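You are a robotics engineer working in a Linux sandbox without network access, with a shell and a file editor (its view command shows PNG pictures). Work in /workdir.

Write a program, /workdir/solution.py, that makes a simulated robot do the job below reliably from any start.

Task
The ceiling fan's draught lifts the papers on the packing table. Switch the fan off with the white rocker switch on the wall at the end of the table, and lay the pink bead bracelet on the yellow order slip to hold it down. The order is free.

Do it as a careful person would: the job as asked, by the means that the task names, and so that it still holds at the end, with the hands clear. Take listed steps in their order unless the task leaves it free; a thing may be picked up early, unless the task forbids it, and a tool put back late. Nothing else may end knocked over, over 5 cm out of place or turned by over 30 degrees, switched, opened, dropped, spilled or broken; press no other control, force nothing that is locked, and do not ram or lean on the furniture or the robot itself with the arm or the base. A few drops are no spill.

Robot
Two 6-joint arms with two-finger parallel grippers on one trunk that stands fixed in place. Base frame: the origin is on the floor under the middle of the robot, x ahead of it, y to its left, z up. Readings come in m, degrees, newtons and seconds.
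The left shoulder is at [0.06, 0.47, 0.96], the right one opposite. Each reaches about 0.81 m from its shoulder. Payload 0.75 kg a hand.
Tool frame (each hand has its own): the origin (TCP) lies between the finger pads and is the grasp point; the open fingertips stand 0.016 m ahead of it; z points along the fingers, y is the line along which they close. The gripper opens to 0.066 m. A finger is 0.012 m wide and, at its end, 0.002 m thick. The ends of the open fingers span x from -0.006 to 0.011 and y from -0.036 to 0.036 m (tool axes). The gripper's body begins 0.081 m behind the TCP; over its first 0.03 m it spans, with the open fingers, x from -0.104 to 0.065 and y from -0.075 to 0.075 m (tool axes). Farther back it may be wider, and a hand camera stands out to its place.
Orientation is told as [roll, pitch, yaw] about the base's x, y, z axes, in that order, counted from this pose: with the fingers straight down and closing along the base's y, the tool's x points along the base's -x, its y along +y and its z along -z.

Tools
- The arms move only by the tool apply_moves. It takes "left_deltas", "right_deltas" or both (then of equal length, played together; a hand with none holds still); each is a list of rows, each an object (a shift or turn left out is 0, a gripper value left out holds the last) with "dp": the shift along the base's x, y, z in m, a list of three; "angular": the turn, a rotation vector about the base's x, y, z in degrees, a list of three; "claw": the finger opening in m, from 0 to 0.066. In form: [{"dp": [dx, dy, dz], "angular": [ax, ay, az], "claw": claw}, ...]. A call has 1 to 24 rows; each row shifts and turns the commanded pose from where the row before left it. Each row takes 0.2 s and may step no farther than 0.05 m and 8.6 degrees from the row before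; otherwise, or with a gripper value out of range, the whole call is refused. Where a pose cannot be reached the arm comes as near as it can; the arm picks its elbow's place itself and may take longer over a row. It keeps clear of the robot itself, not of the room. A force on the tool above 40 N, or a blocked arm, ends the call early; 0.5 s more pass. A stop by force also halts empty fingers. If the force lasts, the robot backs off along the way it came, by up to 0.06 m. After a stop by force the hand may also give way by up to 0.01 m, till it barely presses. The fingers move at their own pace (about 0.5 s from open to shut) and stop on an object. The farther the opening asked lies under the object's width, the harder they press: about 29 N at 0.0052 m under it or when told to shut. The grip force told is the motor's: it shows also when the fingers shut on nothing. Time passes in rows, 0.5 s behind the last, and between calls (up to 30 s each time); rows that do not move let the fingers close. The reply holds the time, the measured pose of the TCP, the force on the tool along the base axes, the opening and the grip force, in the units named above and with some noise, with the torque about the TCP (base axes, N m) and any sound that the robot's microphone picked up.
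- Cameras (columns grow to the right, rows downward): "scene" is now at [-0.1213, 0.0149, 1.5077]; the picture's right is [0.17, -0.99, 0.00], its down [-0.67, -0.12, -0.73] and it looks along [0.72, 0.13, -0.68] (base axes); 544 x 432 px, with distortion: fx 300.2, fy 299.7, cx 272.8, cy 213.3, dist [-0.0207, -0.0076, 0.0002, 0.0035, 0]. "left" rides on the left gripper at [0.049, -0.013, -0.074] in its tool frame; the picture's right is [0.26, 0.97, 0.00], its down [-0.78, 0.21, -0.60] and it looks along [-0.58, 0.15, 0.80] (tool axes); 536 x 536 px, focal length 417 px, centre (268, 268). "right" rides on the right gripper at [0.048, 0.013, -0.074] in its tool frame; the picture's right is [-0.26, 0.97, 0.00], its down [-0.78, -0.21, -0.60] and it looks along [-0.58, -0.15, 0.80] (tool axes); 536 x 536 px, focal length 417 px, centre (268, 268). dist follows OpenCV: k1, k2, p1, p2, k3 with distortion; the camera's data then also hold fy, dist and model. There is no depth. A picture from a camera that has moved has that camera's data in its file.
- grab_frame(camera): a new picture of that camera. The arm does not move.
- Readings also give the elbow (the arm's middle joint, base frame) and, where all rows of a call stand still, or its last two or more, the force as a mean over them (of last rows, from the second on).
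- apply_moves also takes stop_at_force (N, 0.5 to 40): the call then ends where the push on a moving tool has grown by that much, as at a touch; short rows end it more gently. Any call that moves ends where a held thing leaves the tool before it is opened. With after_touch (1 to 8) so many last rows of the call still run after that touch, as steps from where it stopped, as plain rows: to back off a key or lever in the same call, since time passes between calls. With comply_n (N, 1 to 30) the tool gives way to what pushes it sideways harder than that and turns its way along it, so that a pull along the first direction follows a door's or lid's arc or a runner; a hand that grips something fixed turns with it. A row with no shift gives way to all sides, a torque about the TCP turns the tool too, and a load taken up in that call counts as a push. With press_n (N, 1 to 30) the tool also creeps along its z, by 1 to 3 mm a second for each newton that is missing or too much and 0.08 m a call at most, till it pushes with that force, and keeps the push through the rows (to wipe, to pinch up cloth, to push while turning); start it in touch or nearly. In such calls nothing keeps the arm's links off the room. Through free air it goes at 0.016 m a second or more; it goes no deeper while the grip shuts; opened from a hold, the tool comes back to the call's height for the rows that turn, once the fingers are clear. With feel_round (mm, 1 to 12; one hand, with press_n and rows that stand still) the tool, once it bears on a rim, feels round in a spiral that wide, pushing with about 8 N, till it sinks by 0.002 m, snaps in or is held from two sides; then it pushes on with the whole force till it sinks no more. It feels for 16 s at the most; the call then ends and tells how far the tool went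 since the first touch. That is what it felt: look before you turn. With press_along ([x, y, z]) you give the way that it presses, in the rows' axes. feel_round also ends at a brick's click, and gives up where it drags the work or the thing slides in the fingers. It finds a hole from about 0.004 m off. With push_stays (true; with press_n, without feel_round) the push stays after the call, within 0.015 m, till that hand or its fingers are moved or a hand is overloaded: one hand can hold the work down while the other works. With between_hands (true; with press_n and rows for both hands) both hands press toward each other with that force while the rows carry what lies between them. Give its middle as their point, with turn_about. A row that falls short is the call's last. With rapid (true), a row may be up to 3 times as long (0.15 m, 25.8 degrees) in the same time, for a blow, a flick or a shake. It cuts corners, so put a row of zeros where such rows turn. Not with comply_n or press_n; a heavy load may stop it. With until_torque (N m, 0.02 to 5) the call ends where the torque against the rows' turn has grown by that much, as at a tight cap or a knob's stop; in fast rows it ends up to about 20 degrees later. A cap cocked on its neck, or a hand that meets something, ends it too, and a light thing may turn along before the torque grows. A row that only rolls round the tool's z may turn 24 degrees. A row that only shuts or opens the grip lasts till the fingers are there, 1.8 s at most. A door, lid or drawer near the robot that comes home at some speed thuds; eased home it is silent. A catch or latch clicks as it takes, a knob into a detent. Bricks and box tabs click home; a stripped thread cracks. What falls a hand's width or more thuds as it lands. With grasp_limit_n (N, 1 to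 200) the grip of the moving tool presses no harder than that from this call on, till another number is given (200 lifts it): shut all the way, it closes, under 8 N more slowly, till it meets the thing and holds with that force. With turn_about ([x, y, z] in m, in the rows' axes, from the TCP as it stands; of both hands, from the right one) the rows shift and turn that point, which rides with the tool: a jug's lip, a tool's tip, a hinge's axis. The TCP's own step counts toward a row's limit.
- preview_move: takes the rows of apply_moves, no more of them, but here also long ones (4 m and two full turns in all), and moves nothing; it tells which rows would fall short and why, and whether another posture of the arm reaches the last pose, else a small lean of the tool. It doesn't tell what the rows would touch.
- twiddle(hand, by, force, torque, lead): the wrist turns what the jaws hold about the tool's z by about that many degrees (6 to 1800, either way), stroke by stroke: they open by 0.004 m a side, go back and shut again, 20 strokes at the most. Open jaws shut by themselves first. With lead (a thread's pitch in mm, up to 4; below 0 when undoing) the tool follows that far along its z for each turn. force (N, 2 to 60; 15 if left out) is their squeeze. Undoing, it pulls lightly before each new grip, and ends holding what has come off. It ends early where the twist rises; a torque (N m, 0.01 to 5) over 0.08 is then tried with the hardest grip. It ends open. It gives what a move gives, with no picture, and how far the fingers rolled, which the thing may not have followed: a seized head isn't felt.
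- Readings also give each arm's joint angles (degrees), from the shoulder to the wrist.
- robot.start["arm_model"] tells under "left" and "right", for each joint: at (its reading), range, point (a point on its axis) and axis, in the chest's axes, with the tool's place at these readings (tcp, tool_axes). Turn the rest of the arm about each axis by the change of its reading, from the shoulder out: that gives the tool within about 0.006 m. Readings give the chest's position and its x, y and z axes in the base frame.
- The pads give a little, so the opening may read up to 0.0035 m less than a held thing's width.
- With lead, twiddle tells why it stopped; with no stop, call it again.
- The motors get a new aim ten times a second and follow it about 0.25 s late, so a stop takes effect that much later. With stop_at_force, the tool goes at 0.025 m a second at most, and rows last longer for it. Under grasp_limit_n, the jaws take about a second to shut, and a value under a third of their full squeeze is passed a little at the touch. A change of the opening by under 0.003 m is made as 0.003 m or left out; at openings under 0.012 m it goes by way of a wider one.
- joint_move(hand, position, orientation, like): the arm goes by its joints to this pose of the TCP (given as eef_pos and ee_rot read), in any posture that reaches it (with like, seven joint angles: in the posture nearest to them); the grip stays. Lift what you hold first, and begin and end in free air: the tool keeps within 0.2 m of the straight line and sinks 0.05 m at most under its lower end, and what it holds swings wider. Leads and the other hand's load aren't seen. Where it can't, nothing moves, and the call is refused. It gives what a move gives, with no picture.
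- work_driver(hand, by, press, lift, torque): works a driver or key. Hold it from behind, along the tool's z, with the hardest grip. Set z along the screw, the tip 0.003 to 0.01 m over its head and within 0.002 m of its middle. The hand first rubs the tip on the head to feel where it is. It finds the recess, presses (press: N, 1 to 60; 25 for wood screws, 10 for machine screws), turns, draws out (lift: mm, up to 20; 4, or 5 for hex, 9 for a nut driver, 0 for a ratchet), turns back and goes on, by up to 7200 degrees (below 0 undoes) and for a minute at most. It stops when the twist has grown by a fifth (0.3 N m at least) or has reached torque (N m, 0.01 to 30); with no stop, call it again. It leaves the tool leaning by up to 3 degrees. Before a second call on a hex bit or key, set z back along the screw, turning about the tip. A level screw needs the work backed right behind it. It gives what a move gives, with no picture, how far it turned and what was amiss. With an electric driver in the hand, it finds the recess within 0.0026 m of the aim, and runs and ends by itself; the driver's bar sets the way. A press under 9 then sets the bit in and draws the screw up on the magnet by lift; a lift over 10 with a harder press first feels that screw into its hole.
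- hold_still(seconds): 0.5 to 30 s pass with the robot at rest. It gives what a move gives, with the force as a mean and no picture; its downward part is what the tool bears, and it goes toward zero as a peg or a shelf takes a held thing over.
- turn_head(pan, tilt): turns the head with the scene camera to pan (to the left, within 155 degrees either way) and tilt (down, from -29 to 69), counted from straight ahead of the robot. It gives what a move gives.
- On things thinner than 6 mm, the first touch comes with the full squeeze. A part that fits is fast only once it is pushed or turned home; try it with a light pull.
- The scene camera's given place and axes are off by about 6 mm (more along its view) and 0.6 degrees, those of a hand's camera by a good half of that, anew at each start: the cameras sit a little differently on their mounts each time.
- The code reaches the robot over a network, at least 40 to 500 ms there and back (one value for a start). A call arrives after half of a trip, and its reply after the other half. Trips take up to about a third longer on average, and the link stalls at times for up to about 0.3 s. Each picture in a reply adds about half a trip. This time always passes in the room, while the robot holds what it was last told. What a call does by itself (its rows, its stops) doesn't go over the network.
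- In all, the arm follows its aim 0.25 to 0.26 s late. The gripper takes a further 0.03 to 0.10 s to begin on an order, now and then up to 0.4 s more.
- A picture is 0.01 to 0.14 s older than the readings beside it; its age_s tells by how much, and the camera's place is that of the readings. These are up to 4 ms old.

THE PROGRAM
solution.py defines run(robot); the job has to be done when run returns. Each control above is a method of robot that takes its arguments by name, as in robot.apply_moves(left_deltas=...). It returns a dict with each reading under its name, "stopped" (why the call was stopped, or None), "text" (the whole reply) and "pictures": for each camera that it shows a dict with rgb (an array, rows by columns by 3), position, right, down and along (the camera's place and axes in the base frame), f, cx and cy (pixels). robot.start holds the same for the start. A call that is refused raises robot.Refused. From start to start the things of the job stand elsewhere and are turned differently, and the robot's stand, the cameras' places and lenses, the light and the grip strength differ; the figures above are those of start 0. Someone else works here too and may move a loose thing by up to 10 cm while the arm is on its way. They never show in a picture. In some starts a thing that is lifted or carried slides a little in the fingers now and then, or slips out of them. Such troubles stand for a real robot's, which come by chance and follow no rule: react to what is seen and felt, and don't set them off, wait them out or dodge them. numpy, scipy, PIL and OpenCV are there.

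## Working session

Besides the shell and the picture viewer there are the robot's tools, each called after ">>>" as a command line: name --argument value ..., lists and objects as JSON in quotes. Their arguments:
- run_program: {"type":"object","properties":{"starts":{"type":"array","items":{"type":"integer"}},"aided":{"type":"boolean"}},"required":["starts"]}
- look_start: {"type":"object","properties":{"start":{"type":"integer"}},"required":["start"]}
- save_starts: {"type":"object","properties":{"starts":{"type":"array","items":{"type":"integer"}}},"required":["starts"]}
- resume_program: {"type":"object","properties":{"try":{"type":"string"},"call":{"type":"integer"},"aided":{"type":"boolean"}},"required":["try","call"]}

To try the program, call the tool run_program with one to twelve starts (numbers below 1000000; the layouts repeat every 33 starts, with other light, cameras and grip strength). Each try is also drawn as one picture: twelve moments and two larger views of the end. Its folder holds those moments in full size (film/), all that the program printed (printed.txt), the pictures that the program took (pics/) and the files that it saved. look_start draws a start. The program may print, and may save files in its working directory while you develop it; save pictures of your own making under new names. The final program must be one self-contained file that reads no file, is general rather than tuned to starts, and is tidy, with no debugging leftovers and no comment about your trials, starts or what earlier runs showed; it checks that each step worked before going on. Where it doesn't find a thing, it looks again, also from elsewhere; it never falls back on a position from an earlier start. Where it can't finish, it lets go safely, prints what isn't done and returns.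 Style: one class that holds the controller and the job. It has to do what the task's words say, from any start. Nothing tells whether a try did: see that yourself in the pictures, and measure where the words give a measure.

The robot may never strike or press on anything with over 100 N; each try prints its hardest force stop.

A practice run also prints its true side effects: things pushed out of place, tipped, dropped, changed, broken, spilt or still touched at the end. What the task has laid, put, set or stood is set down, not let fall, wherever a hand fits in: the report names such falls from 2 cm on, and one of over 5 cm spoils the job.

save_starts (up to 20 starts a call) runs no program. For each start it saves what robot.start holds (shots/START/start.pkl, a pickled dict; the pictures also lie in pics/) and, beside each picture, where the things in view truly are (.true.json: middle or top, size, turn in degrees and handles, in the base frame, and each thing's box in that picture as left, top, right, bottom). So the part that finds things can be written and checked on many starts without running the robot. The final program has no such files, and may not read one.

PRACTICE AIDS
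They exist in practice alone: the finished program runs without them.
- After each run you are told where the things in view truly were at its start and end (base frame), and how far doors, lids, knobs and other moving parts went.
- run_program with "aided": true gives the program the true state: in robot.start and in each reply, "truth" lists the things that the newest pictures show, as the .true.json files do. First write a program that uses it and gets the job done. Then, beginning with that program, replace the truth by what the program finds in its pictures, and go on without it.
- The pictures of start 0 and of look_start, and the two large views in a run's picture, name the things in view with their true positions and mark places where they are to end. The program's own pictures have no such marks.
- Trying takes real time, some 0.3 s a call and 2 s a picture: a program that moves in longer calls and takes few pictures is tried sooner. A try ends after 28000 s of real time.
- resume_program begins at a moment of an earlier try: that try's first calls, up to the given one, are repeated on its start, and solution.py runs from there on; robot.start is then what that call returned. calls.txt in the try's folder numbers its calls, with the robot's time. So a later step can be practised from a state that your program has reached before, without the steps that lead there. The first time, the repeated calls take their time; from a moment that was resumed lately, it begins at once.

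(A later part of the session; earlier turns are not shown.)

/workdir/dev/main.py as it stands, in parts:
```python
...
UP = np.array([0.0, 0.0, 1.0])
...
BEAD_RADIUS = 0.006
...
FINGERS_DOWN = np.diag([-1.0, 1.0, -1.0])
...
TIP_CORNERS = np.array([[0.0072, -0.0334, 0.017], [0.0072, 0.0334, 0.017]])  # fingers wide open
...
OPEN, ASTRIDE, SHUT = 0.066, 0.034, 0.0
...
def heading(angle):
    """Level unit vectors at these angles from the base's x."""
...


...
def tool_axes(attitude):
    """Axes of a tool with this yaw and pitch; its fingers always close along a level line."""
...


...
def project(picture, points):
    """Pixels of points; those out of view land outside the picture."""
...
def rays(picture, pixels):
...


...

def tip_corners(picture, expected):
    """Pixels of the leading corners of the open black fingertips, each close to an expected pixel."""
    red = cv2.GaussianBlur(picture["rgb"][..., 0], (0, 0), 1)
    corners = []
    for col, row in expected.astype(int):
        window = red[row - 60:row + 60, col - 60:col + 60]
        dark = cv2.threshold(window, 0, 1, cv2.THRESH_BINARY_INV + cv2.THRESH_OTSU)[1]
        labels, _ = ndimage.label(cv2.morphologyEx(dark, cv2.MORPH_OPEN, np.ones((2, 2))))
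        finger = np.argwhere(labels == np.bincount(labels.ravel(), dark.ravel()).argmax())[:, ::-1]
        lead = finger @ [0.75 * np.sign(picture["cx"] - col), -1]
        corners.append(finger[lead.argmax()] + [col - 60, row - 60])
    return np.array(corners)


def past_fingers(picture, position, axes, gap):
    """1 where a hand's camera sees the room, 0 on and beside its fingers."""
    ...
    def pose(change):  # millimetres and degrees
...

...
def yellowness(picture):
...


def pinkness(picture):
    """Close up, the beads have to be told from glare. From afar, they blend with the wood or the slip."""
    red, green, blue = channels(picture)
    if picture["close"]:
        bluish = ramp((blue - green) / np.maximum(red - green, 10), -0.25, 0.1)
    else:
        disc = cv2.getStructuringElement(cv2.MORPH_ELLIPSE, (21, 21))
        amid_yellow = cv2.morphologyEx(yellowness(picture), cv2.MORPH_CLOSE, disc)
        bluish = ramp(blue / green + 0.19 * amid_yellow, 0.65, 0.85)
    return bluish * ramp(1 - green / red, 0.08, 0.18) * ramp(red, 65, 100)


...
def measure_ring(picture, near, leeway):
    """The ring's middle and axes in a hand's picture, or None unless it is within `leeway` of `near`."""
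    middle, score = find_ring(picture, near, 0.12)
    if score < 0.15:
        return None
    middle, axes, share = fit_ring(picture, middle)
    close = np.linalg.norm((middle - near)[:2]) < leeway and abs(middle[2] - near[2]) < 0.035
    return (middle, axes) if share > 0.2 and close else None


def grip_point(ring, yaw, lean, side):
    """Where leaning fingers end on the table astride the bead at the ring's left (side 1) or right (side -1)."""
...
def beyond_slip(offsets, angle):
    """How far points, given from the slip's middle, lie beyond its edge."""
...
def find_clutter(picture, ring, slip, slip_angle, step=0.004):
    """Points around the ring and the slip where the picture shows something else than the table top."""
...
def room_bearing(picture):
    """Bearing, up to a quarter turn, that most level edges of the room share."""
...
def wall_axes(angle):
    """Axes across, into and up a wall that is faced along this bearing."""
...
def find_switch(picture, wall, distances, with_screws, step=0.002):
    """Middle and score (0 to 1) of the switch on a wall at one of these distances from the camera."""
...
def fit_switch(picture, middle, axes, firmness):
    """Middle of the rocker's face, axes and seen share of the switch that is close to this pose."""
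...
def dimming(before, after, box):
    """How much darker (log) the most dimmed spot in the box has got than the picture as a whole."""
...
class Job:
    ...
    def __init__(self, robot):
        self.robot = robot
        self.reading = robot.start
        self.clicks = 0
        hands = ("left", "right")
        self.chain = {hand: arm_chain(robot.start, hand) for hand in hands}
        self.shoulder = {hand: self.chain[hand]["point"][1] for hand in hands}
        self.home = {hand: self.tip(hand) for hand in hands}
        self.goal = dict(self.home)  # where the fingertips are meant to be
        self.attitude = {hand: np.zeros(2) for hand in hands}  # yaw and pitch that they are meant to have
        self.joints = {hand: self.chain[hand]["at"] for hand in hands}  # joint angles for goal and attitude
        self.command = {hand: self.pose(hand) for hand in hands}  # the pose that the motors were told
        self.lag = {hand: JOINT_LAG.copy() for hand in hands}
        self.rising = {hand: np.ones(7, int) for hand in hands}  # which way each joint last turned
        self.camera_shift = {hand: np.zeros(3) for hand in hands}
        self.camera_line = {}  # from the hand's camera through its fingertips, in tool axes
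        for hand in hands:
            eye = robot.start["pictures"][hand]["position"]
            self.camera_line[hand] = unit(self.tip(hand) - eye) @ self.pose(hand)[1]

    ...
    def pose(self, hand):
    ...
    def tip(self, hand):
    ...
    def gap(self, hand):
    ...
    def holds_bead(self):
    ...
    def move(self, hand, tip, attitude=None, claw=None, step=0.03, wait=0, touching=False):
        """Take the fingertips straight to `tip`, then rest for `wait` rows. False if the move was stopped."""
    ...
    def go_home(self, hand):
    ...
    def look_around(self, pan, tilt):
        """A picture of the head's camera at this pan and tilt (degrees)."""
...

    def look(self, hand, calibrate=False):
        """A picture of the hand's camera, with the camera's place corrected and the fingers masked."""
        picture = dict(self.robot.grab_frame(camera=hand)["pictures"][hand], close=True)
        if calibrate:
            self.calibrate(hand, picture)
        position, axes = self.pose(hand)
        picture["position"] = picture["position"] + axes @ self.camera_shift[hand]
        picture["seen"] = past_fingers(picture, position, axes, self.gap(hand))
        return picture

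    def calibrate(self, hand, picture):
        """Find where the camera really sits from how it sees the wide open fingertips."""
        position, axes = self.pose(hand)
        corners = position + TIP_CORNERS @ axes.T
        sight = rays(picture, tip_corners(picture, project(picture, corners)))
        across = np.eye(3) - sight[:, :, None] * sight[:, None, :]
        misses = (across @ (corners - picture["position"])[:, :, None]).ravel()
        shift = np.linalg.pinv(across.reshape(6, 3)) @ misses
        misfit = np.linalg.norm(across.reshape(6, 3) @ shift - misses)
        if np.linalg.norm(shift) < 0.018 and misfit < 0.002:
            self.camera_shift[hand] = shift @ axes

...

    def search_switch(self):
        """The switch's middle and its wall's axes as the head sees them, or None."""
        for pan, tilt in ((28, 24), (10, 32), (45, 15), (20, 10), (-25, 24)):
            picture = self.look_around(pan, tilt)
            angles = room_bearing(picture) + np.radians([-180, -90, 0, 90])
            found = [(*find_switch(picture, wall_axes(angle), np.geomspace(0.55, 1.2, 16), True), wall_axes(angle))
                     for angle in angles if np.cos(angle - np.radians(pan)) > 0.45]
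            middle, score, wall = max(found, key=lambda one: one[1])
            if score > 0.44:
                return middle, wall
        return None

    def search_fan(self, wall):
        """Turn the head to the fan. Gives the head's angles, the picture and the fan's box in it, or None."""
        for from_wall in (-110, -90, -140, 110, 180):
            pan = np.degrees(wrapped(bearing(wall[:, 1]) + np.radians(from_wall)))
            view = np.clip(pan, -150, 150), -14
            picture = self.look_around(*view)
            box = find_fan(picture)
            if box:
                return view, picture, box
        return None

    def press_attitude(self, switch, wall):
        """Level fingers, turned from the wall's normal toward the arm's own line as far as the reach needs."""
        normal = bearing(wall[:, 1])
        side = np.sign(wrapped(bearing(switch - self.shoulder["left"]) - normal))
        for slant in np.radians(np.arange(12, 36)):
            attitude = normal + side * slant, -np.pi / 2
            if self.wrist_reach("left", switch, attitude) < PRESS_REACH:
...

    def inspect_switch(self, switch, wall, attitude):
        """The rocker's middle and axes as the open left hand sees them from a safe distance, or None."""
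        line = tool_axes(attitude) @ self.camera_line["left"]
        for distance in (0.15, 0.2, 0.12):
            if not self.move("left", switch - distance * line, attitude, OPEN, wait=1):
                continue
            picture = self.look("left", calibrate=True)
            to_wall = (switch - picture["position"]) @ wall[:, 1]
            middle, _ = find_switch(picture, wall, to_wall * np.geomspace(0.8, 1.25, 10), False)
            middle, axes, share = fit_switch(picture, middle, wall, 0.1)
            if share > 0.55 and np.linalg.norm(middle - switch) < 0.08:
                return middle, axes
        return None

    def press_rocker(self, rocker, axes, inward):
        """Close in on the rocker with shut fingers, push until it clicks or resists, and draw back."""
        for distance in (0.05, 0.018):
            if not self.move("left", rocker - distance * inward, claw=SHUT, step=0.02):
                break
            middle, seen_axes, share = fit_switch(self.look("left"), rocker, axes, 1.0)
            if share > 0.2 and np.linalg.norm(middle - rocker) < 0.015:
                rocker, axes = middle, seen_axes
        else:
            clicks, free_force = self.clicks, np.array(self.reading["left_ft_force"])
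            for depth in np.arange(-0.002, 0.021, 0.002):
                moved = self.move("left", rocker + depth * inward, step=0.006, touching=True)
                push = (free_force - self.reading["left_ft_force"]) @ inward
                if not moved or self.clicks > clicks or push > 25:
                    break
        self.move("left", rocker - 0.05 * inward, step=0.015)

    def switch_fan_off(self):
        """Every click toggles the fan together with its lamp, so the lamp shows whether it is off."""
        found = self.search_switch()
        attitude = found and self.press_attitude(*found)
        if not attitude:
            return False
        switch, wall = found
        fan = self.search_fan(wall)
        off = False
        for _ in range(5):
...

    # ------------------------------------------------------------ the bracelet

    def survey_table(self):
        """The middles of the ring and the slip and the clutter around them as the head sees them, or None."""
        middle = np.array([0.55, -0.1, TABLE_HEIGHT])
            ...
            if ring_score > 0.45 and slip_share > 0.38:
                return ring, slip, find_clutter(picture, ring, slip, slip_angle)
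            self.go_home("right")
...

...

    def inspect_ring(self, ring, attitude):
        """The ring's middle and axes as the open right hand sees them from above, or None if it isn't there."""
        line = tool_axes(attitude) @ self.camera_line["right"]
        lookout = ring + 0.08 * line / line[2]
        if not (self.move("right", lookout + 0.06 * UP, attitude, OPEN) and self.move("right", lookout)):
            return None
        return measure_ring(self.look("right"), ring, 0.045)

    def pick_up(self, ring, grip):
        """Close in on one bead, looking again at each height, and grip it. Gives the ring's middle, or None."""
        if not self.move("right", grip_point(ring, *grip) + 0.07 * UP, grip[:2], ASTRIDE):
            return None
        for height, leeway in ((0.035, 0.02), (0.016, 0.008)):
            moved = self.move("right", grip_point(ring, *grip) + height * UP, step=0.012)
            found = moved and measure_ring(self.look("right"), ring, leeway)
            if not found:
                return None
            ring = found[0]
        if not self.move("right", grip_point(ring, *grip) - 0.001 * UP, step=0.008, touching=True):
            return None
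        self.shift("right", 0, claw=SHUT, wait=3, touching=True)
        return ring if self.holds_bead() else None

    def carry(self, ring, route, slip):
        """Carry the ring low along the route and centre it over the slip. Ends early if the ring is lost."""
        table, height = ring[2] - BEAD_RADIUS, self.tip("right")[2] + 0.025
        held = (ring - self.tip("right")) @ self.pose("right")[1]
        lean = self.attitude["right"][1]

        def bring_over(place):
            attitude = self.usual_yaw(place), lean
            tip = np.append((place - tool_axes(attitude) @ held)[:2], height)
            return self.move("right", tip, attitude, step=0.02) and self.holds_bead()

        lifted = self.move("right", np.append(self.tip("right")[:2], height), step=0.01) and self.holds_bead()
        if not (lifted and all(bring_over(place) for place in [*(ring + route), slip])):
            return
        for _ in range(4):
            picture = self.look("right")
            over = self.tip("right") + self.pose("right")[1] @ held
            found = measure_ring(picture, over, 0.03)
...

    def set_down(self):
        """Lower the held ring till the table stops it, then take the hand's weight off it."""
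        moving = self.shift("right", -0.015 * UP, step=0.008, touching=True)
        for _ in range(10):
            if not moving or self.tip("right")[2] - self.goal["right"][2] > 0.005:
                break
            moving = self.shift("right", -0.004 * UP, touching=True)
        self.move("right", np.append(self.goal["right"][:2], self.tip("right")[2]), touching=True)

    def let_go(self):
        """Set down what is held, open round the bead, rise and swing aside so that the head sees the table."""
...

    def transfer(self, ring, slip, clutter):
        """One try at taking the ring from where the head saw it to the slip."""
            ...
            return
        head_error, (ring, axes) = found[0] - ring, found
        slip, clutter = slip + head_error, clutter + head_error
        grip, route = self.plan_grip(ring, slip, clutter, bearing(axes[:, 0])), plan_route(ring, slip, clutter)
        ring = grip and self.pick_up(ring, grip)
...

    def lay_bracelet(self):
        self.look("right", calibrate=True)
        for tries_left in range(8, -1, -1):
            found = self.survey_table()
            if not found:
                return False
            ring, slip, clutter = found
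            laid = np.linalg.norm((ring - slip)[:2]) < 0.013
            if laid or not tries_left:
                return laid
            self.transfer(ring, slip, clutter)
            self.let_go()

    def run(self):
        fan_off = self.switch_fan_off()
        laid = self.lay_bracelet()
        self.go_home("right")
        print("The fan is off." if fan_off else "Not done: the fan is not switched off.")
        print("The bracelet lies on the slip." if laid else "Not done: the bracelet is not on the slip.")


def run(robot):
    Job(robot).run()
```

View /workdir/dev/m.png

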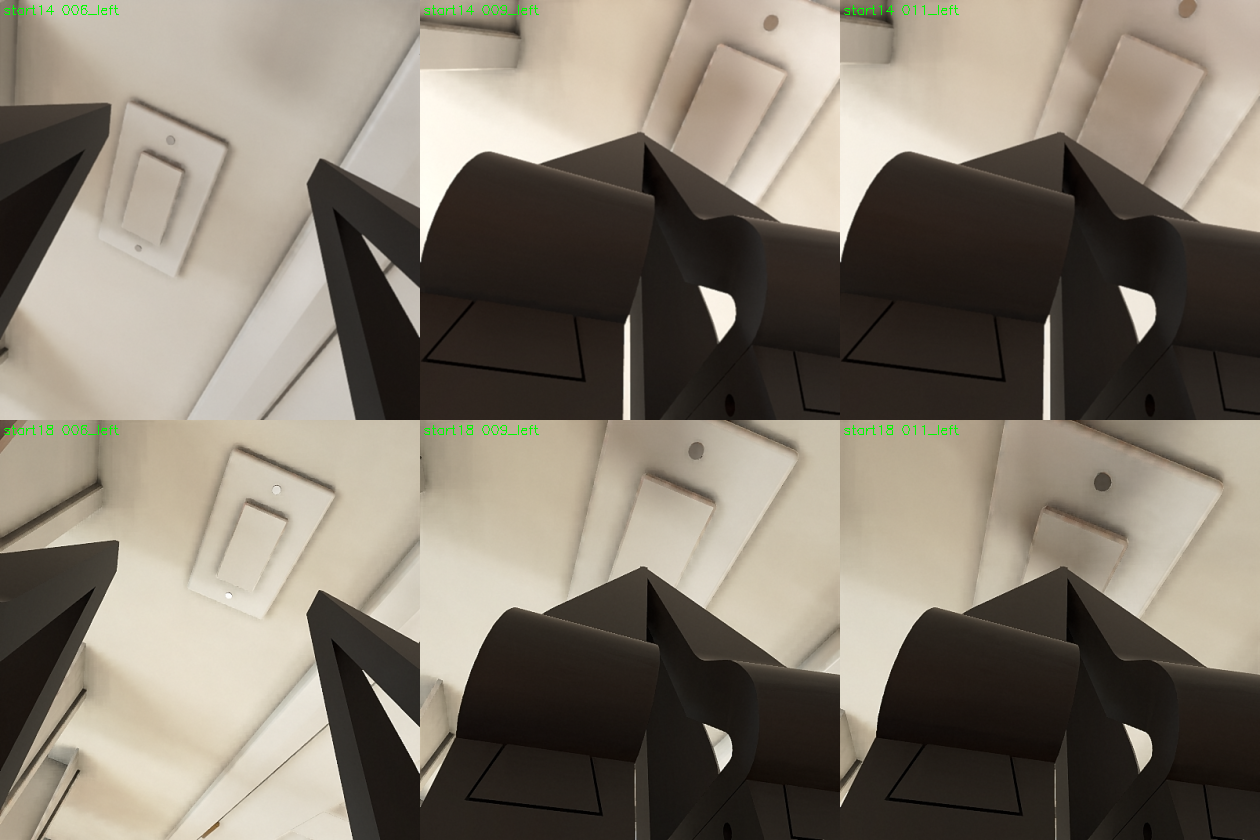

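```bash
cd /workdir; cat > dev/t12.py <<'E'
import sys,os,pickle,json,glob; sys.path.insert(0,'dev')
from main import *
np.set_printoptions(precision=1,suppress=True,linewidth=200)
def cal(p,r,h):
    position=np.array(r[h+'_eef_pos']);axes=Rotation.from_euler('xyz',r[h+'_ee_rot'],degrees=True).as_matrix()@FINGERS_DOWN
    corners = position + TIP_CORNERS @ axes.T
    px=tip_corners(p, project(p, corners));sight = rays(p, px)
    across = np.eye(3) - sight[:, :, None] * sight[:, None, :]
    misses = (across @ (corners - p["position"])[:, :, None]).ravel()
    shift = np.linalg.pinv(across.reshape(6, 3)) @ misses
    return shift@axes*1000,np.linalg.norm(across.reshape(6, 3) @ shift - misses)*1000,px
if __name__=='__main__':
  for f in sorted(sum([glob.glob(f'runs/{a}*/log.pkl') for a in sys.argv[1:]],[])):
    L=pickle.load(open(f,'rb'));o=[]
    for h in('left','right'):
        for c,p,r,T,cs in [x for x in L if x[0]==h and x[2][h+'_finger_gap']>.06][:2]:
            s,m,px=cal(p,r,h);o+=[h[0],s,'%.1f'%m]
    print(f[5:-8],*o)
E
python3 dev/t12.py 009 010;  python3 dev/mont.py dev/m.png 3 480 $(ls runs/010_start8/pics/*left.png | tail -3)
```

```text
009_start0 l [0.8 0.7 2. ] 0.3 r [4.1 0.4 3.1] 0.2 r [ 3.9 -0.1  2.9] 0.2
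009_start1 l [-5.3 -0.7  2.9] 0.2 r [-4.4 -3.1  0.5] 0.3 r [ 6.6 -7.8 -8.3] 10.0
009_start2 l [-0.5 -0.6 -2.2] 0.2 r [-2.5  0.9 -0.9] 0.3 r [-1.9  1.1 -0.6] 0.2
009_start3 l [-1.8  0.5  0.3] 0.3 r [-5.3 -1.5  3.8] 0.0 r [-5.1 -0.9  3.4] 0.0
009_start4 l [ 0.6 -3.9  3.1] 0.4 r [-5.7  0.4  5.6] 0.6 r [-4.8  0.5  4.6] 0.5
009_start5 l [0.9 1.4 2.7] 0.7 r [ 0.9  1.6 -2.5] 0.6 r [ 1.3  1.5 -2.9] 0.6
009_start6 l [-9.5 -0.8  7.2] 5.9 r [ 0.6  0.4 -6.1] 0.1 r [ 1.2 -0.1 -8.9] 0.9
009_start7 l [ 3.5 -0.2 -2.1] 0.2 r [ 0.7 -1.4  2.4] 0.3 r [ 0.8 -1.7  1.7] 0.3
010_start10 l [-0.6 -3.3 -3.3] 0.0 r [ 0.9  2.  -1.5] 0.3 r [ 1.1  2.3 -1.4] 0.1
010_start11 l [-5.2 -1.5 -1.1] 0.5 r [ 2.3  1.9 -4.5] 0.0 r [ 2.3  1.7 -4.4] 0.2
010_start12 l [-12.5   6.   16.6] 4.8 r [ 1.9 -2.3 -3.8] 0.2 r [ 1.9 -2.3 -4. ] 0.3
010_start13 l [-13.3   6.   16.5] 3.6 r [ 1.7 -0.5 -0.2] 0.4 r [ 1.8 -0.2 -0.6] 0.3
010_start14 l [-3.9 -0.6 -4. ] 0.5 r [-0.1  0.4 -4.5] 0.7 r [ 0.5  1.  -5.4] 0.6
010_start15 l [-4.5 -0.5  1.5] 0.0 r [-4.4 -0.3  5.2] 0.3 r [-4.2 -0.2  3.4] 0.3
010_start16 l [-6.8  1.9  5.7] 4.0 r [-1.2 -5.5  5.1] 0.1 r [-0.9 -5.2  5. ] 0.1
010_start17 l [ 7.7 -1.4  0.2] 0.1 r [ 1.9  1.6 -3.3] 0.2 r [  4.7  -2.7 -21.9] 7.0
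010_start18 l [ 2.6 -3.4 -4.8] 0.1 r [ 6.3 -2.7 -2.7] 0.2 r [ 6.1 -2.3 -2. ] 0.3
010_start19 l [-2.8  2.9  5.7] 6.5 r [3.6 0.6 3. ] 0.2 r [4.1 0.3 2.2] 0.3
010_start8 l [ 1.1 -2.5 -3.9] 4.5 r [ 6.3  1.  -6.3] 0.5 r [ 6.3  1.1 -6.7] 0.4
010_start9 l [-1.  -2.9  6.6] 0.2 r [-0.5  1.   2.1] 0.6 r [-0.2  0.8  1.9] 0.5
```

View /workdir/dev/m.png

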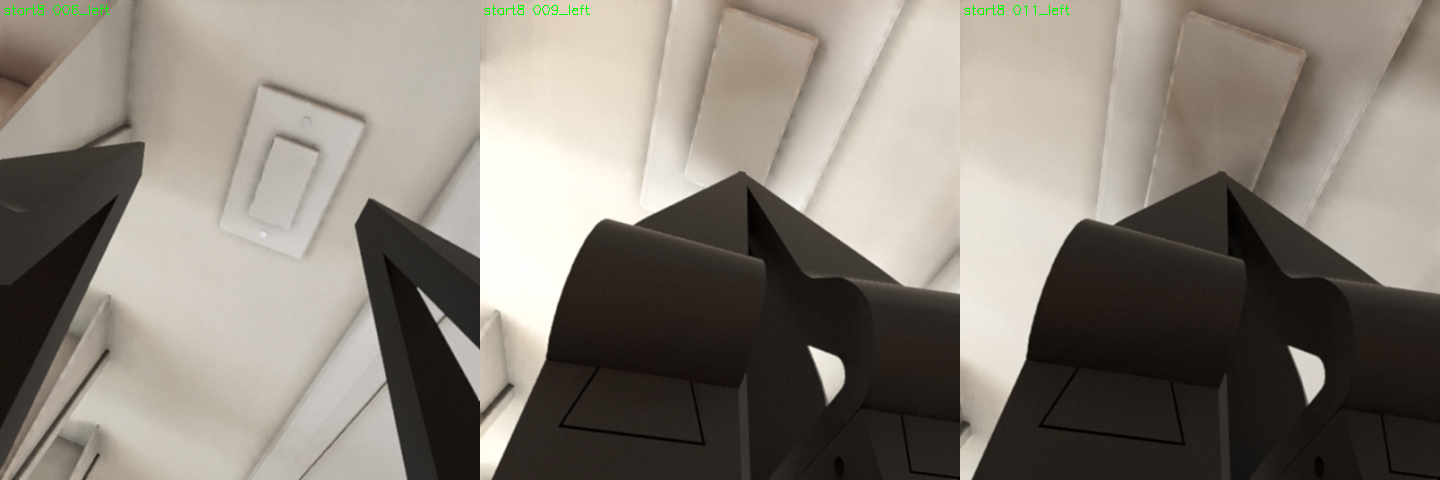

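```bash
cd /workdir; python3 - <<'E'
s=open('dev/main.py').read()
s=s.replace('''        labels, _ = ndimage.label(cv2.morphologyEx(dark, cv2.MORPH_OPEN, np.ones((2, 2))))
        finger = np.argwhere(labels == np.bincount(labels.ravel(), dark.ravel()).argmax())[:, ::-1]
''','''        stout = cv2.morphologyEx(dark, cv2.MORPH_OPEN, disc(11))
        labels, _ = ndimage.label(stout)
        largest = (labels == np.bincount(labels.ravel(), stout.ravel()).argmax()).astype(np.uint8)
        finger = np.argwhere(cv2.dilate(largest, disc(9)) & (dark | largest))[:, ::-1]
''')
s=s.replace('''        dark = cv2.threshold(window, 0, 1, cv2.THRESH_BINARY_INV + cv2.THRESH_OTSU)[1]
''','''        split, _ = cv2.threshold(window, 0, 1, cv2.THRESH_OTSU)
        dark = (window <= min(split, np.median(window[window <= split]) + 28)).astype(np.uint8)
''')
s=s.replace('''def tip_corners(''','''def disc(size):
    return cv2.getStructuringElement(cv2.MORPH_ELLIPSE, (size, size))


def tip_corners(''')
s=s.replace('''        disc = cv2.getStructuringElement(cv2.MORPH_ELLIPSE, (21, 21))
        amid_yellow = cv2.morphologyEx(yellowness(picture), cv2.MORPH_CLOSE, disc)''','''        amid_yellow = cv2.morphologyEx(yellowness(picture), cv2.MORPH_CLOSE, disc(21))''')
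open('dev/main.py','w').write(s)
E
python3 dev/t12.py 009 010; cat > dev/t13.py <<'E'
import sys; sys.path.insert(0,'dev')
from t12 import *
for h in ('left','right'):
    o=[]
    for s in sorted(map(int,os.listdir('shots'))):
        d=pickle.load(open(f'shots/{s}/start.pkl','rb'));sh,m,px=cal(d['pictures'][h],d,h);o.append([*sh,np.linalg.norm(sh),m])
    o=np.array(o);ok=o[:,4]<1.3;print(h,np.sort(o[:,4])[-10:],o[ok].mean(0),o[ok].std(0),o[ok].max(0))
E
python3 dev/t13.py
```

```text
009_start0 l [0.6 1.2 2.7] 0.0 r [3.6 0.4 4.1] 0.4 r [3.6 0.2 3.2] 0.2
009_start1 l [-5.3 -0.5  2.9] 0.2 r [-4.6 -3.1  1. ] 0.5 r [-4.1 -3.1  0.2] 0.3
009_start2 l [-0.8 -0.1 -1.6] 0.3 r [-2.6  1.  -0.4] 0.4 r [-2.3  1.1  0.3] 0.1
009_start3 l [-1.9  0.6  0.6] 0.3 r [-5.5 -1.2  4.1] 0.0 r [-5.5 -1.   3.9] 0.0
009_start4 l [ 0.5 -3.8  3.4] 0.4 r [-5.9  0.6  5.9] 0.5 r [-5.3  0.6  5.3] 0.2
009_start5 l [0.6 1.7 3.3] 0.6 r [ 0.4  1.7 -1.9] 0.7 r [ 1.1  1.6 -2.5] 0.6
009_start6 l [-4.  -2.7  3.8] 0.7 r [ 0.5  0.7 -6. ] 0.1 r [ 0.9  0.6 -6.7] 0.1
009_start7 l [ 3.3  0.1 -1.4] 0.1 r [ 0.3 -1.5  3.1] 0.5 r [ 0.5 -1.6  2.4] 0.2
010_start10 l [-0.8 -2.9 -3. ] 0.2 r [ 0.4  2.1 -0.9] 0.4 r [ 0.9  2.3 -1.1] 0.0
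010_start11 l [-5.6 -1.  -0.2] 0.5 r [ 2.1  2.2 -4.1] 0.1 r [ 2.5  2.2 -4.5] 0.2
010_start12 l [-1.7 -3.4 -0.5] 0.5 r [ 1.4 -2.2 -3.1] 0.3 r [ 1.7 -2.2 -3.7] 0.2
010_start13 l [-7.2  1.1  8.1] 0.1 r [ 1.4 -0.2  0.2] 0.4 r [ 1.5  0.1 -0.2] 0.3
010_start14 l [-3.8 -0.4 -4. ] 0.5 r [-0.3  0.7 -4.1] 0.6 r [ 0.1  1.2 -4.7] 0.5
010_start15 l [-4.7 -0.2  2. ] 0.1 r [-4.8 -0.2  5.8] 0.3 r [-4.2  0.   3.5] 0.3
010_start16 l [-1.2 -1.5 -0.3] 0.2 r [-1.3 -5.6  5.5] 0.1 r [-1.3 -5.1  5.4] 0.1
010_start17 l [ 7.6 -1.2  0.5] 0.1 r [ 1.9  1.8 -3.1] 0.4 r [  5.2  -0.3 -12.4] 0.8
010_start18 l [ 2.4 -3.  -4.5] 0.1 r [ 6.  -2.6 -2.2] 0.5 r [ 6.1 -2.1 -2. ] 0.3
010_start19 l [4.6 0.  0.5] 0.3 r [3.3 0.7 3.4] 0.3 r [4.1 0.5 2.2] 0.3
010_start8 l [  7.2  -5.8 -10.1] 0.4 r [ 5.8  1.4 -5.5] 0.4 r [ 5.7  1.4 -5.5] 0.2
010_start9 l [-0.9 -2.7  6.6] 0.2 r [-0.8  1.1  2.4] 0.7 r [-0.6  1.   2.5] 0.4/workdir/dev/t13.py:7: RuntimeWarning: Mean of empty slice.
  o=np.array(o);ok=o[:,4]<1.3;print(h,np.sort(o[:,4])[-10:],o[ok].mean(0),o[ok].std(0),o[ok].max(0))
numpy/_core/_methods.py:136: RuntimeWarning: invalid value encountered in divide
  ret = um.true_divide(
numpy/_core/_methods.py:222: RuntimeWarning: Degrees of freedom <= 0 for slice
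  ret = _var(a, axis=axis, dtype=dtype, out=out, ddof=ddof,
numpy/_core/_methods.py:180: RuntimeWarning: invalid value encountered in divide
  arrmean = um.true_divide(arrmean, div, out=arrmean,
numpy/_core/_methods.py:211: RuntimeWarning: invalid value encountered in divide
  ret = um.true_divide(
Traceback (most recent call last):
  File "/workdir/dev/t13.py", line 7, in <module>
    o=np.array(o);ok=o[:,4]<1.3;print(h,np.sort(o[:,4])[-10:],o[ok].mean(0),o[ok].std(0),o[ok].max(0))
                                                                                         ~~~~~~~~~^^^
ValueError: zero-size array to reduction operation maximum which has no identity
```

```bash
cd /workdir; cat > dev/t13.py <<'E'
import sys; sys.path.insert(0,'dev')
from t12 import *
for h in ('left','right'):
    for s in (0,1,8,17):
        d=pickle.load(open(f'shots/{s}/start.pkl','rb'));print(h,s,*cal(d['pictures'][h],d,h)[:2],d['pictures'][h]['rgb'].shape)
E
python3 dev/t13.py; python3 dev/mont.py dev/m.png 3 480 shots/8/pics/000_left.png runs/010_start8/pics/000_left.png $(ls runs/010_start17/pics/*right.png | sed -n 3p)
```

```text
left 0 [-7.5  2.3  4.6] 9.546901375565284 (536, 536, 3)
left 1 [ -2.7  -9.5 -14. ] 5.841428587429336 (536, 536, 3)
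left 8 [-4.4 -4.3 -4.7] 12.113590182023732 (536, 536, 3)
left 17 [ 0.3 -6.6 -7.6] 15.587609300880361 (536, 536, 3)
right 0 [3.8 0.4 3.9] 0.4063402457046514 (536, 536, 3)
right 1 [-4.6 -3.1  1. ] 0.5335979639801605 (536, 536, 3)
right 8 [ 5.8  1.4 -5.5] 0.39015294638258496 (536, 536, 3)
right 17 [ 1.9  1.8 -3.1] 0.39213692303192876 (536, 536, 3)
```

View /workdir/dev/m.png

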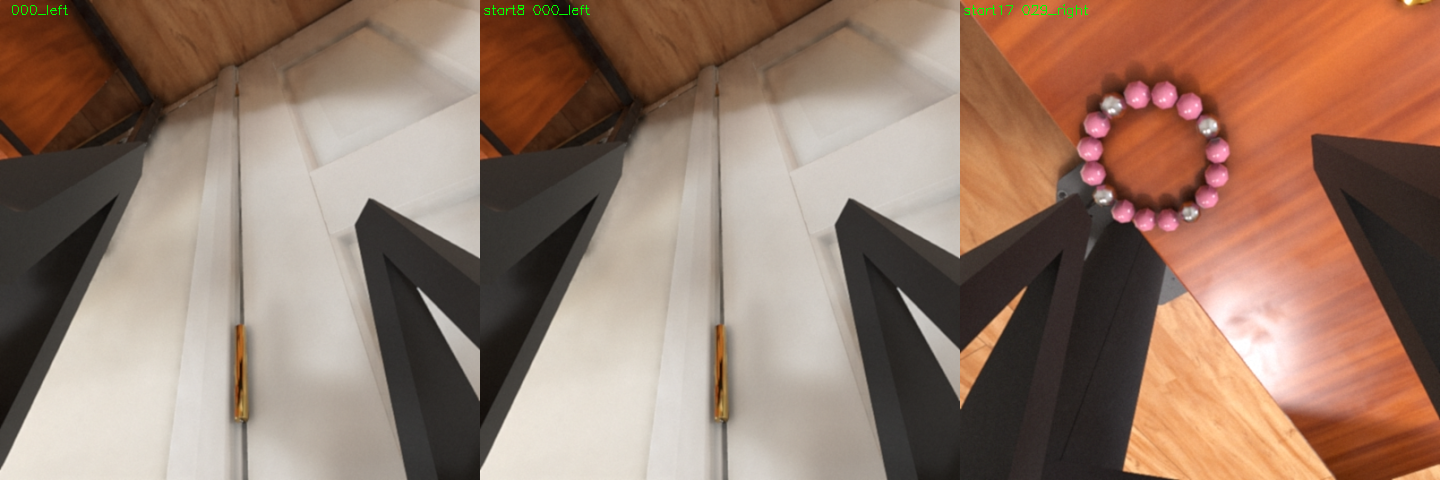

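```bash
cd /workdir; python3 - <<'E'
s=open('dev/main.py').read()
def between(a,b,new):
    global s
    i=s.index(a);j=s.index(b,i);s=s[:i]+new+s[j:]
def rep(a,b):
    global s
    assert s.count(a)==1,a
    s=s.replace(a,b)
rep('''        self.camera_shift = {hand: np.zeros(3) for hand in hands}
''','''        self.head_error = np.zeros(3)  # from where the head sees the ring to where the right hand does
        self.camera_shift = {}  # from where a hand's camera is said to be to where it is, in tool axes
''')
between('    def look(self, hand, calibrate=False):','    def calibrate(','''    def look(self, hand):
        """A picture of the hand's camera, with the camera's place corrected and the fingers masked."""
        picture = dict(self.robot.grab_frame(camera=hand)["pictures"][hand], close=True)
        if hand not in self.camera_shift and self.gap(hand) > OPEN - 0.001:
            self.calibrate(hand, picture)
        position, axes = self.pose(hand)
        picture["position"] = picture["position"] + axes @ self.camera_shift.get(hand, np.zeros(3))
        picture["seen"] = past_fingers(picture, position, axes, self.gap(hand))
        return picture

''')
rep("np.linalg.norm(shift) < 0.018 and misfit < 0.002","np.linalg.norm(shift) < 0.022 and misfit < 0.0015")
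between('    def search_switch(self):','    def search_fan(','''    def switch_sightings(self):
        """The switch's middle and its wall's axes, from one view of the head after another."""
        for pan, tilt in ((28, 24), (10, 32), (45, 15), (10, 43), (20, 10), (-25, 24)):
            picture = self.look_around(pan, tilt)
            angles = room_bearing(picture) + np.radians([-180, -90, 0, 90])
            found = [(*find_switch(picture, wall_axes(angle), np.geomspace(0.55, 1.2, 16), True), wall_axes(angle))
                     for angle in angles if np.cos(angle - np.radians(pan)) > 0.45]
            middle, score, wall = max(found, key=lambda one: one[1])
            if score > 0.44:
                yield middle, wall

''')
rep("np.arange(12, 36)","np.arange(15, 38)")
between('    def inspect_switch(','    # ------------------------------------------------------------ the bracelet','''    def inspect_switch(self, switch, wall, attitude):
        """The rocker's middle and axes as the open left hand sees them from a safe distance, or None."""
        line, found = tool_axes(attitude) @ self.camera_line["left"], None
        for distance, to_left in ((0.15, 0.01), (0.17, 0.05), (0.22, -0.01)):
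            if not self.move("left", switch - distance * line - to_left * wall[:, 0], attitude, OPEN, wait=1):
                continue
            picture = self.look("left")
            to_wall = (switch - picture["position"]) @ wall[:, 1]
            middle, _ = find_switch(picture, wall, to_wall * np.geomspace(0.75, 1.3, 12), False)
            middle, axes, share = fit_switch(picture, middle, wall, 0.1)
            if share > 0.55 and np.linalg.norm(middle - switch) < 0.13:
                found = middle, axes
            if found and "left" in self.camera_shift:
                break
        return found

    def press_rocker(self, rocker, axes, inward):
        """Close in on the rocker with shut fingers, push until it clicks or resists, and draw back."""
        for distance, leeway in ((0.055, 0.03), (0.022, 0.015)):
            if not self.move("left", rocker - distance * inward, claw=SHUT, step=0.02):
                break
            picture, aside = self.look("left"), (-0.01, 0, 0.01)
            fits = [fit_switch(picture, rocker + axes @ [x, 0, z], axes, 1.0) for x in aside for z in aside]
            fits = [fit for fit in fits if fit[2] > 0.15 and np.linalg.norm(fit[0] - rocker) < leeway]
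            if fits:
                rocker, axes, _ = max(fits, key=lambda fit: fit[2])
        else:
            clicks, free_force = self.clicks, np.array(self.reading["left_ft_force"])
            for depth in np.arange(-0.006, 0.031, 0.002):
                moved = self.move("left", rocker + depth * inward, step=0.006, touching=True)
                push = (free_force - self.reading["left_ft_force"]) @ inward
                held_back = (self.goal["left"] - self.tip("left")) @ inward
                if not moved or self.clicks > clicks or push > 28 or held_back > 0.018:
                    break
        self.move("left", rocker - 0.05 * inward, step=0.015)

    def fan_is_off(self, fan):
        """Every click toggles the fan together with its lamp, so the lamp shows whether it is off."""
        by_ear = self.clicks % 2 == 1
        if not fan or not self.clicks:
            return by_ear
        view, lit, box = fan
        return dimming(lit, self.look_around(*view), box) > 0.2 or (by_ear and self.clicks > 1)

    def switch_fan_off(self):
        fan, off = None, False
        for switch, wall in self.switch_sightings():
            attitude = self.press_attitude(switch, wall)
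            if not attitude:
                continue
            fan = fan or self.search_fan(wall)
            for _ in range(3):
                rocker = self.inspect_switch(switch, wall, attitude)
                if rocker:
                    self.press_rocker(*rocker, wall[:, 1])
                    off = self.fan_is_off(fan)
                if off or not rocker:
                    break
            self.shift("left", -0.1 * tool_axes(attitude)[:, 2])
            self.go_home("left")
            if off:
                break
        return off

''')
between('    def inspect_ring(','    def carry(','''    def inspect_ring(self, ring, attitude):
        """The ring's middle and axes as the open right hand sees them from above.

        None if it isn't where the head saw it: then it was moved, unless the same difference shows again.
        """
        line = tool_axes(attitude) @ self.camera_line["right"]
        lookout = ring + 0.08 * line / line[2]
        if not (self.move("right", lookout + 0.06 * UP, attitude, OPEN) and self.move("right", lookout)):
            return None
        found = measure_ring(self.look("right"), ring, 0.09)
        if not found and self.shift("right", 0.05 * UP):
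            found = measure_ring(self.look("right"), ring, 0.09)
        if not found:
            return None
        earlier, self.head_error = self.head_error, found[0] - ring
        surprise = min(np.linalg.norm(self.head_error), np.linalg.norm(self.head_error - earlier))
        return found if surprise < 0.04 else None

    def pick_up(self, ring, grip):
        """Close in on the ring's wall, looking again at each height, and grip it. Gives the ring's middle, or None.

        Jaws that stand wider than a bead hold the ring askew, and take it again a little farther along.
        """
        forward = -heading(grip[0])
        if not self.move("right", grip_point(ring, *grip) + 0.07 * UP, grip[:2]):
            return None
        for heights, ahead in (((0.035, 0.016), -0.001), ((0.016,), 0.007)):
            self.shift("right", 0, claw=ASTRIDE, wait=1, touching=True)
            for height in heights:
                moved = self.move("right", grip_point(ring, *grip) + ahead * forward + height * UP, step=0.012)
                found = moved and measure_ring(self.look("right"), ring, 0.75 * height)
                if not found:
                    return None
                ring = found[0]
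            if not self.move("right", grip_point(ring, *grip) + ahead * forward, step=0.008, touching=True):
                return None
            self.shift("right", 0, claw=SHUT, wait=3, touching=True)
            if self.gap("right") < 2 * BEAD_RADIUS + 0.0005:
                break
        return ring if self.holds_bead() else None

''')
rep("abs(middle[2] - near[2]) < 0.035","abs(middle[2] - near[2]) < 0.045")
between('    def set_down(self):','    def let_go(','''    def set_down(self):
        """Lower the held ring till the table stops it, then take the hand's weight off it."""
        moving = self.shift("right", -0.011 * UP, step=0.008)
        for _ in range(12):
            if not moving or self.tip("right")[2] - self.goal["right"][2] > 0.005:
                break
            moving = self.shift("right", -0.004 * UP, touching=True)
        self.move("right", np.append(self.goal["right"][:2], self.tip("right")[2] + 0.0015), touching=True)

''')
between('        head_error, (ring, axes) = found[0]','        grip, route =','''        ring, axes = found
        slip, clutter = slip + self.head_error, clutter + self.head_error
''')
between('    def lay_bracelet(self):','def run(robot):','''    def lay_bracelet(self):
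        self.look("right")  # calibrates the camera while the floor is behind the fingers
        laid = False
        for tries_left in range(10, -1, -1):
            found = self.survey_table()
            if not found:
                break
            ring, slip, slip_angle, clutter = found
            laid = beyond_slip(ring - slip, slip_angle) < -0.027
            if laid or not tries_left:
                break
            self.transfer(ring, slip, clutter)
            self.let_go()
        self.go_home("right")
        return laid

    def run(self):
        print("The fan is off." if self.switch_fan_off() else "Not done: the fan is not switched off.")
        print("The bracelet lies on the slip." if self.lay_bracelet() else "Not done: the bracelet is not on the slip.")


''')
rep('''        """The middles of the ring and the slip and the clutter around them as the head sees them, or None."""''','''        """The ring, the slip, the slip's bearing and the clutter around them as the head sees them, or None."""''')
rep("return ring, slip, find_clutter(","return ring, slip, slip_angle, find_clutter(")
open('dev/main.py','w').write(s)
E
cat dev/main.py dev/spy.py > solution.py
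```

```text
(no output)
```

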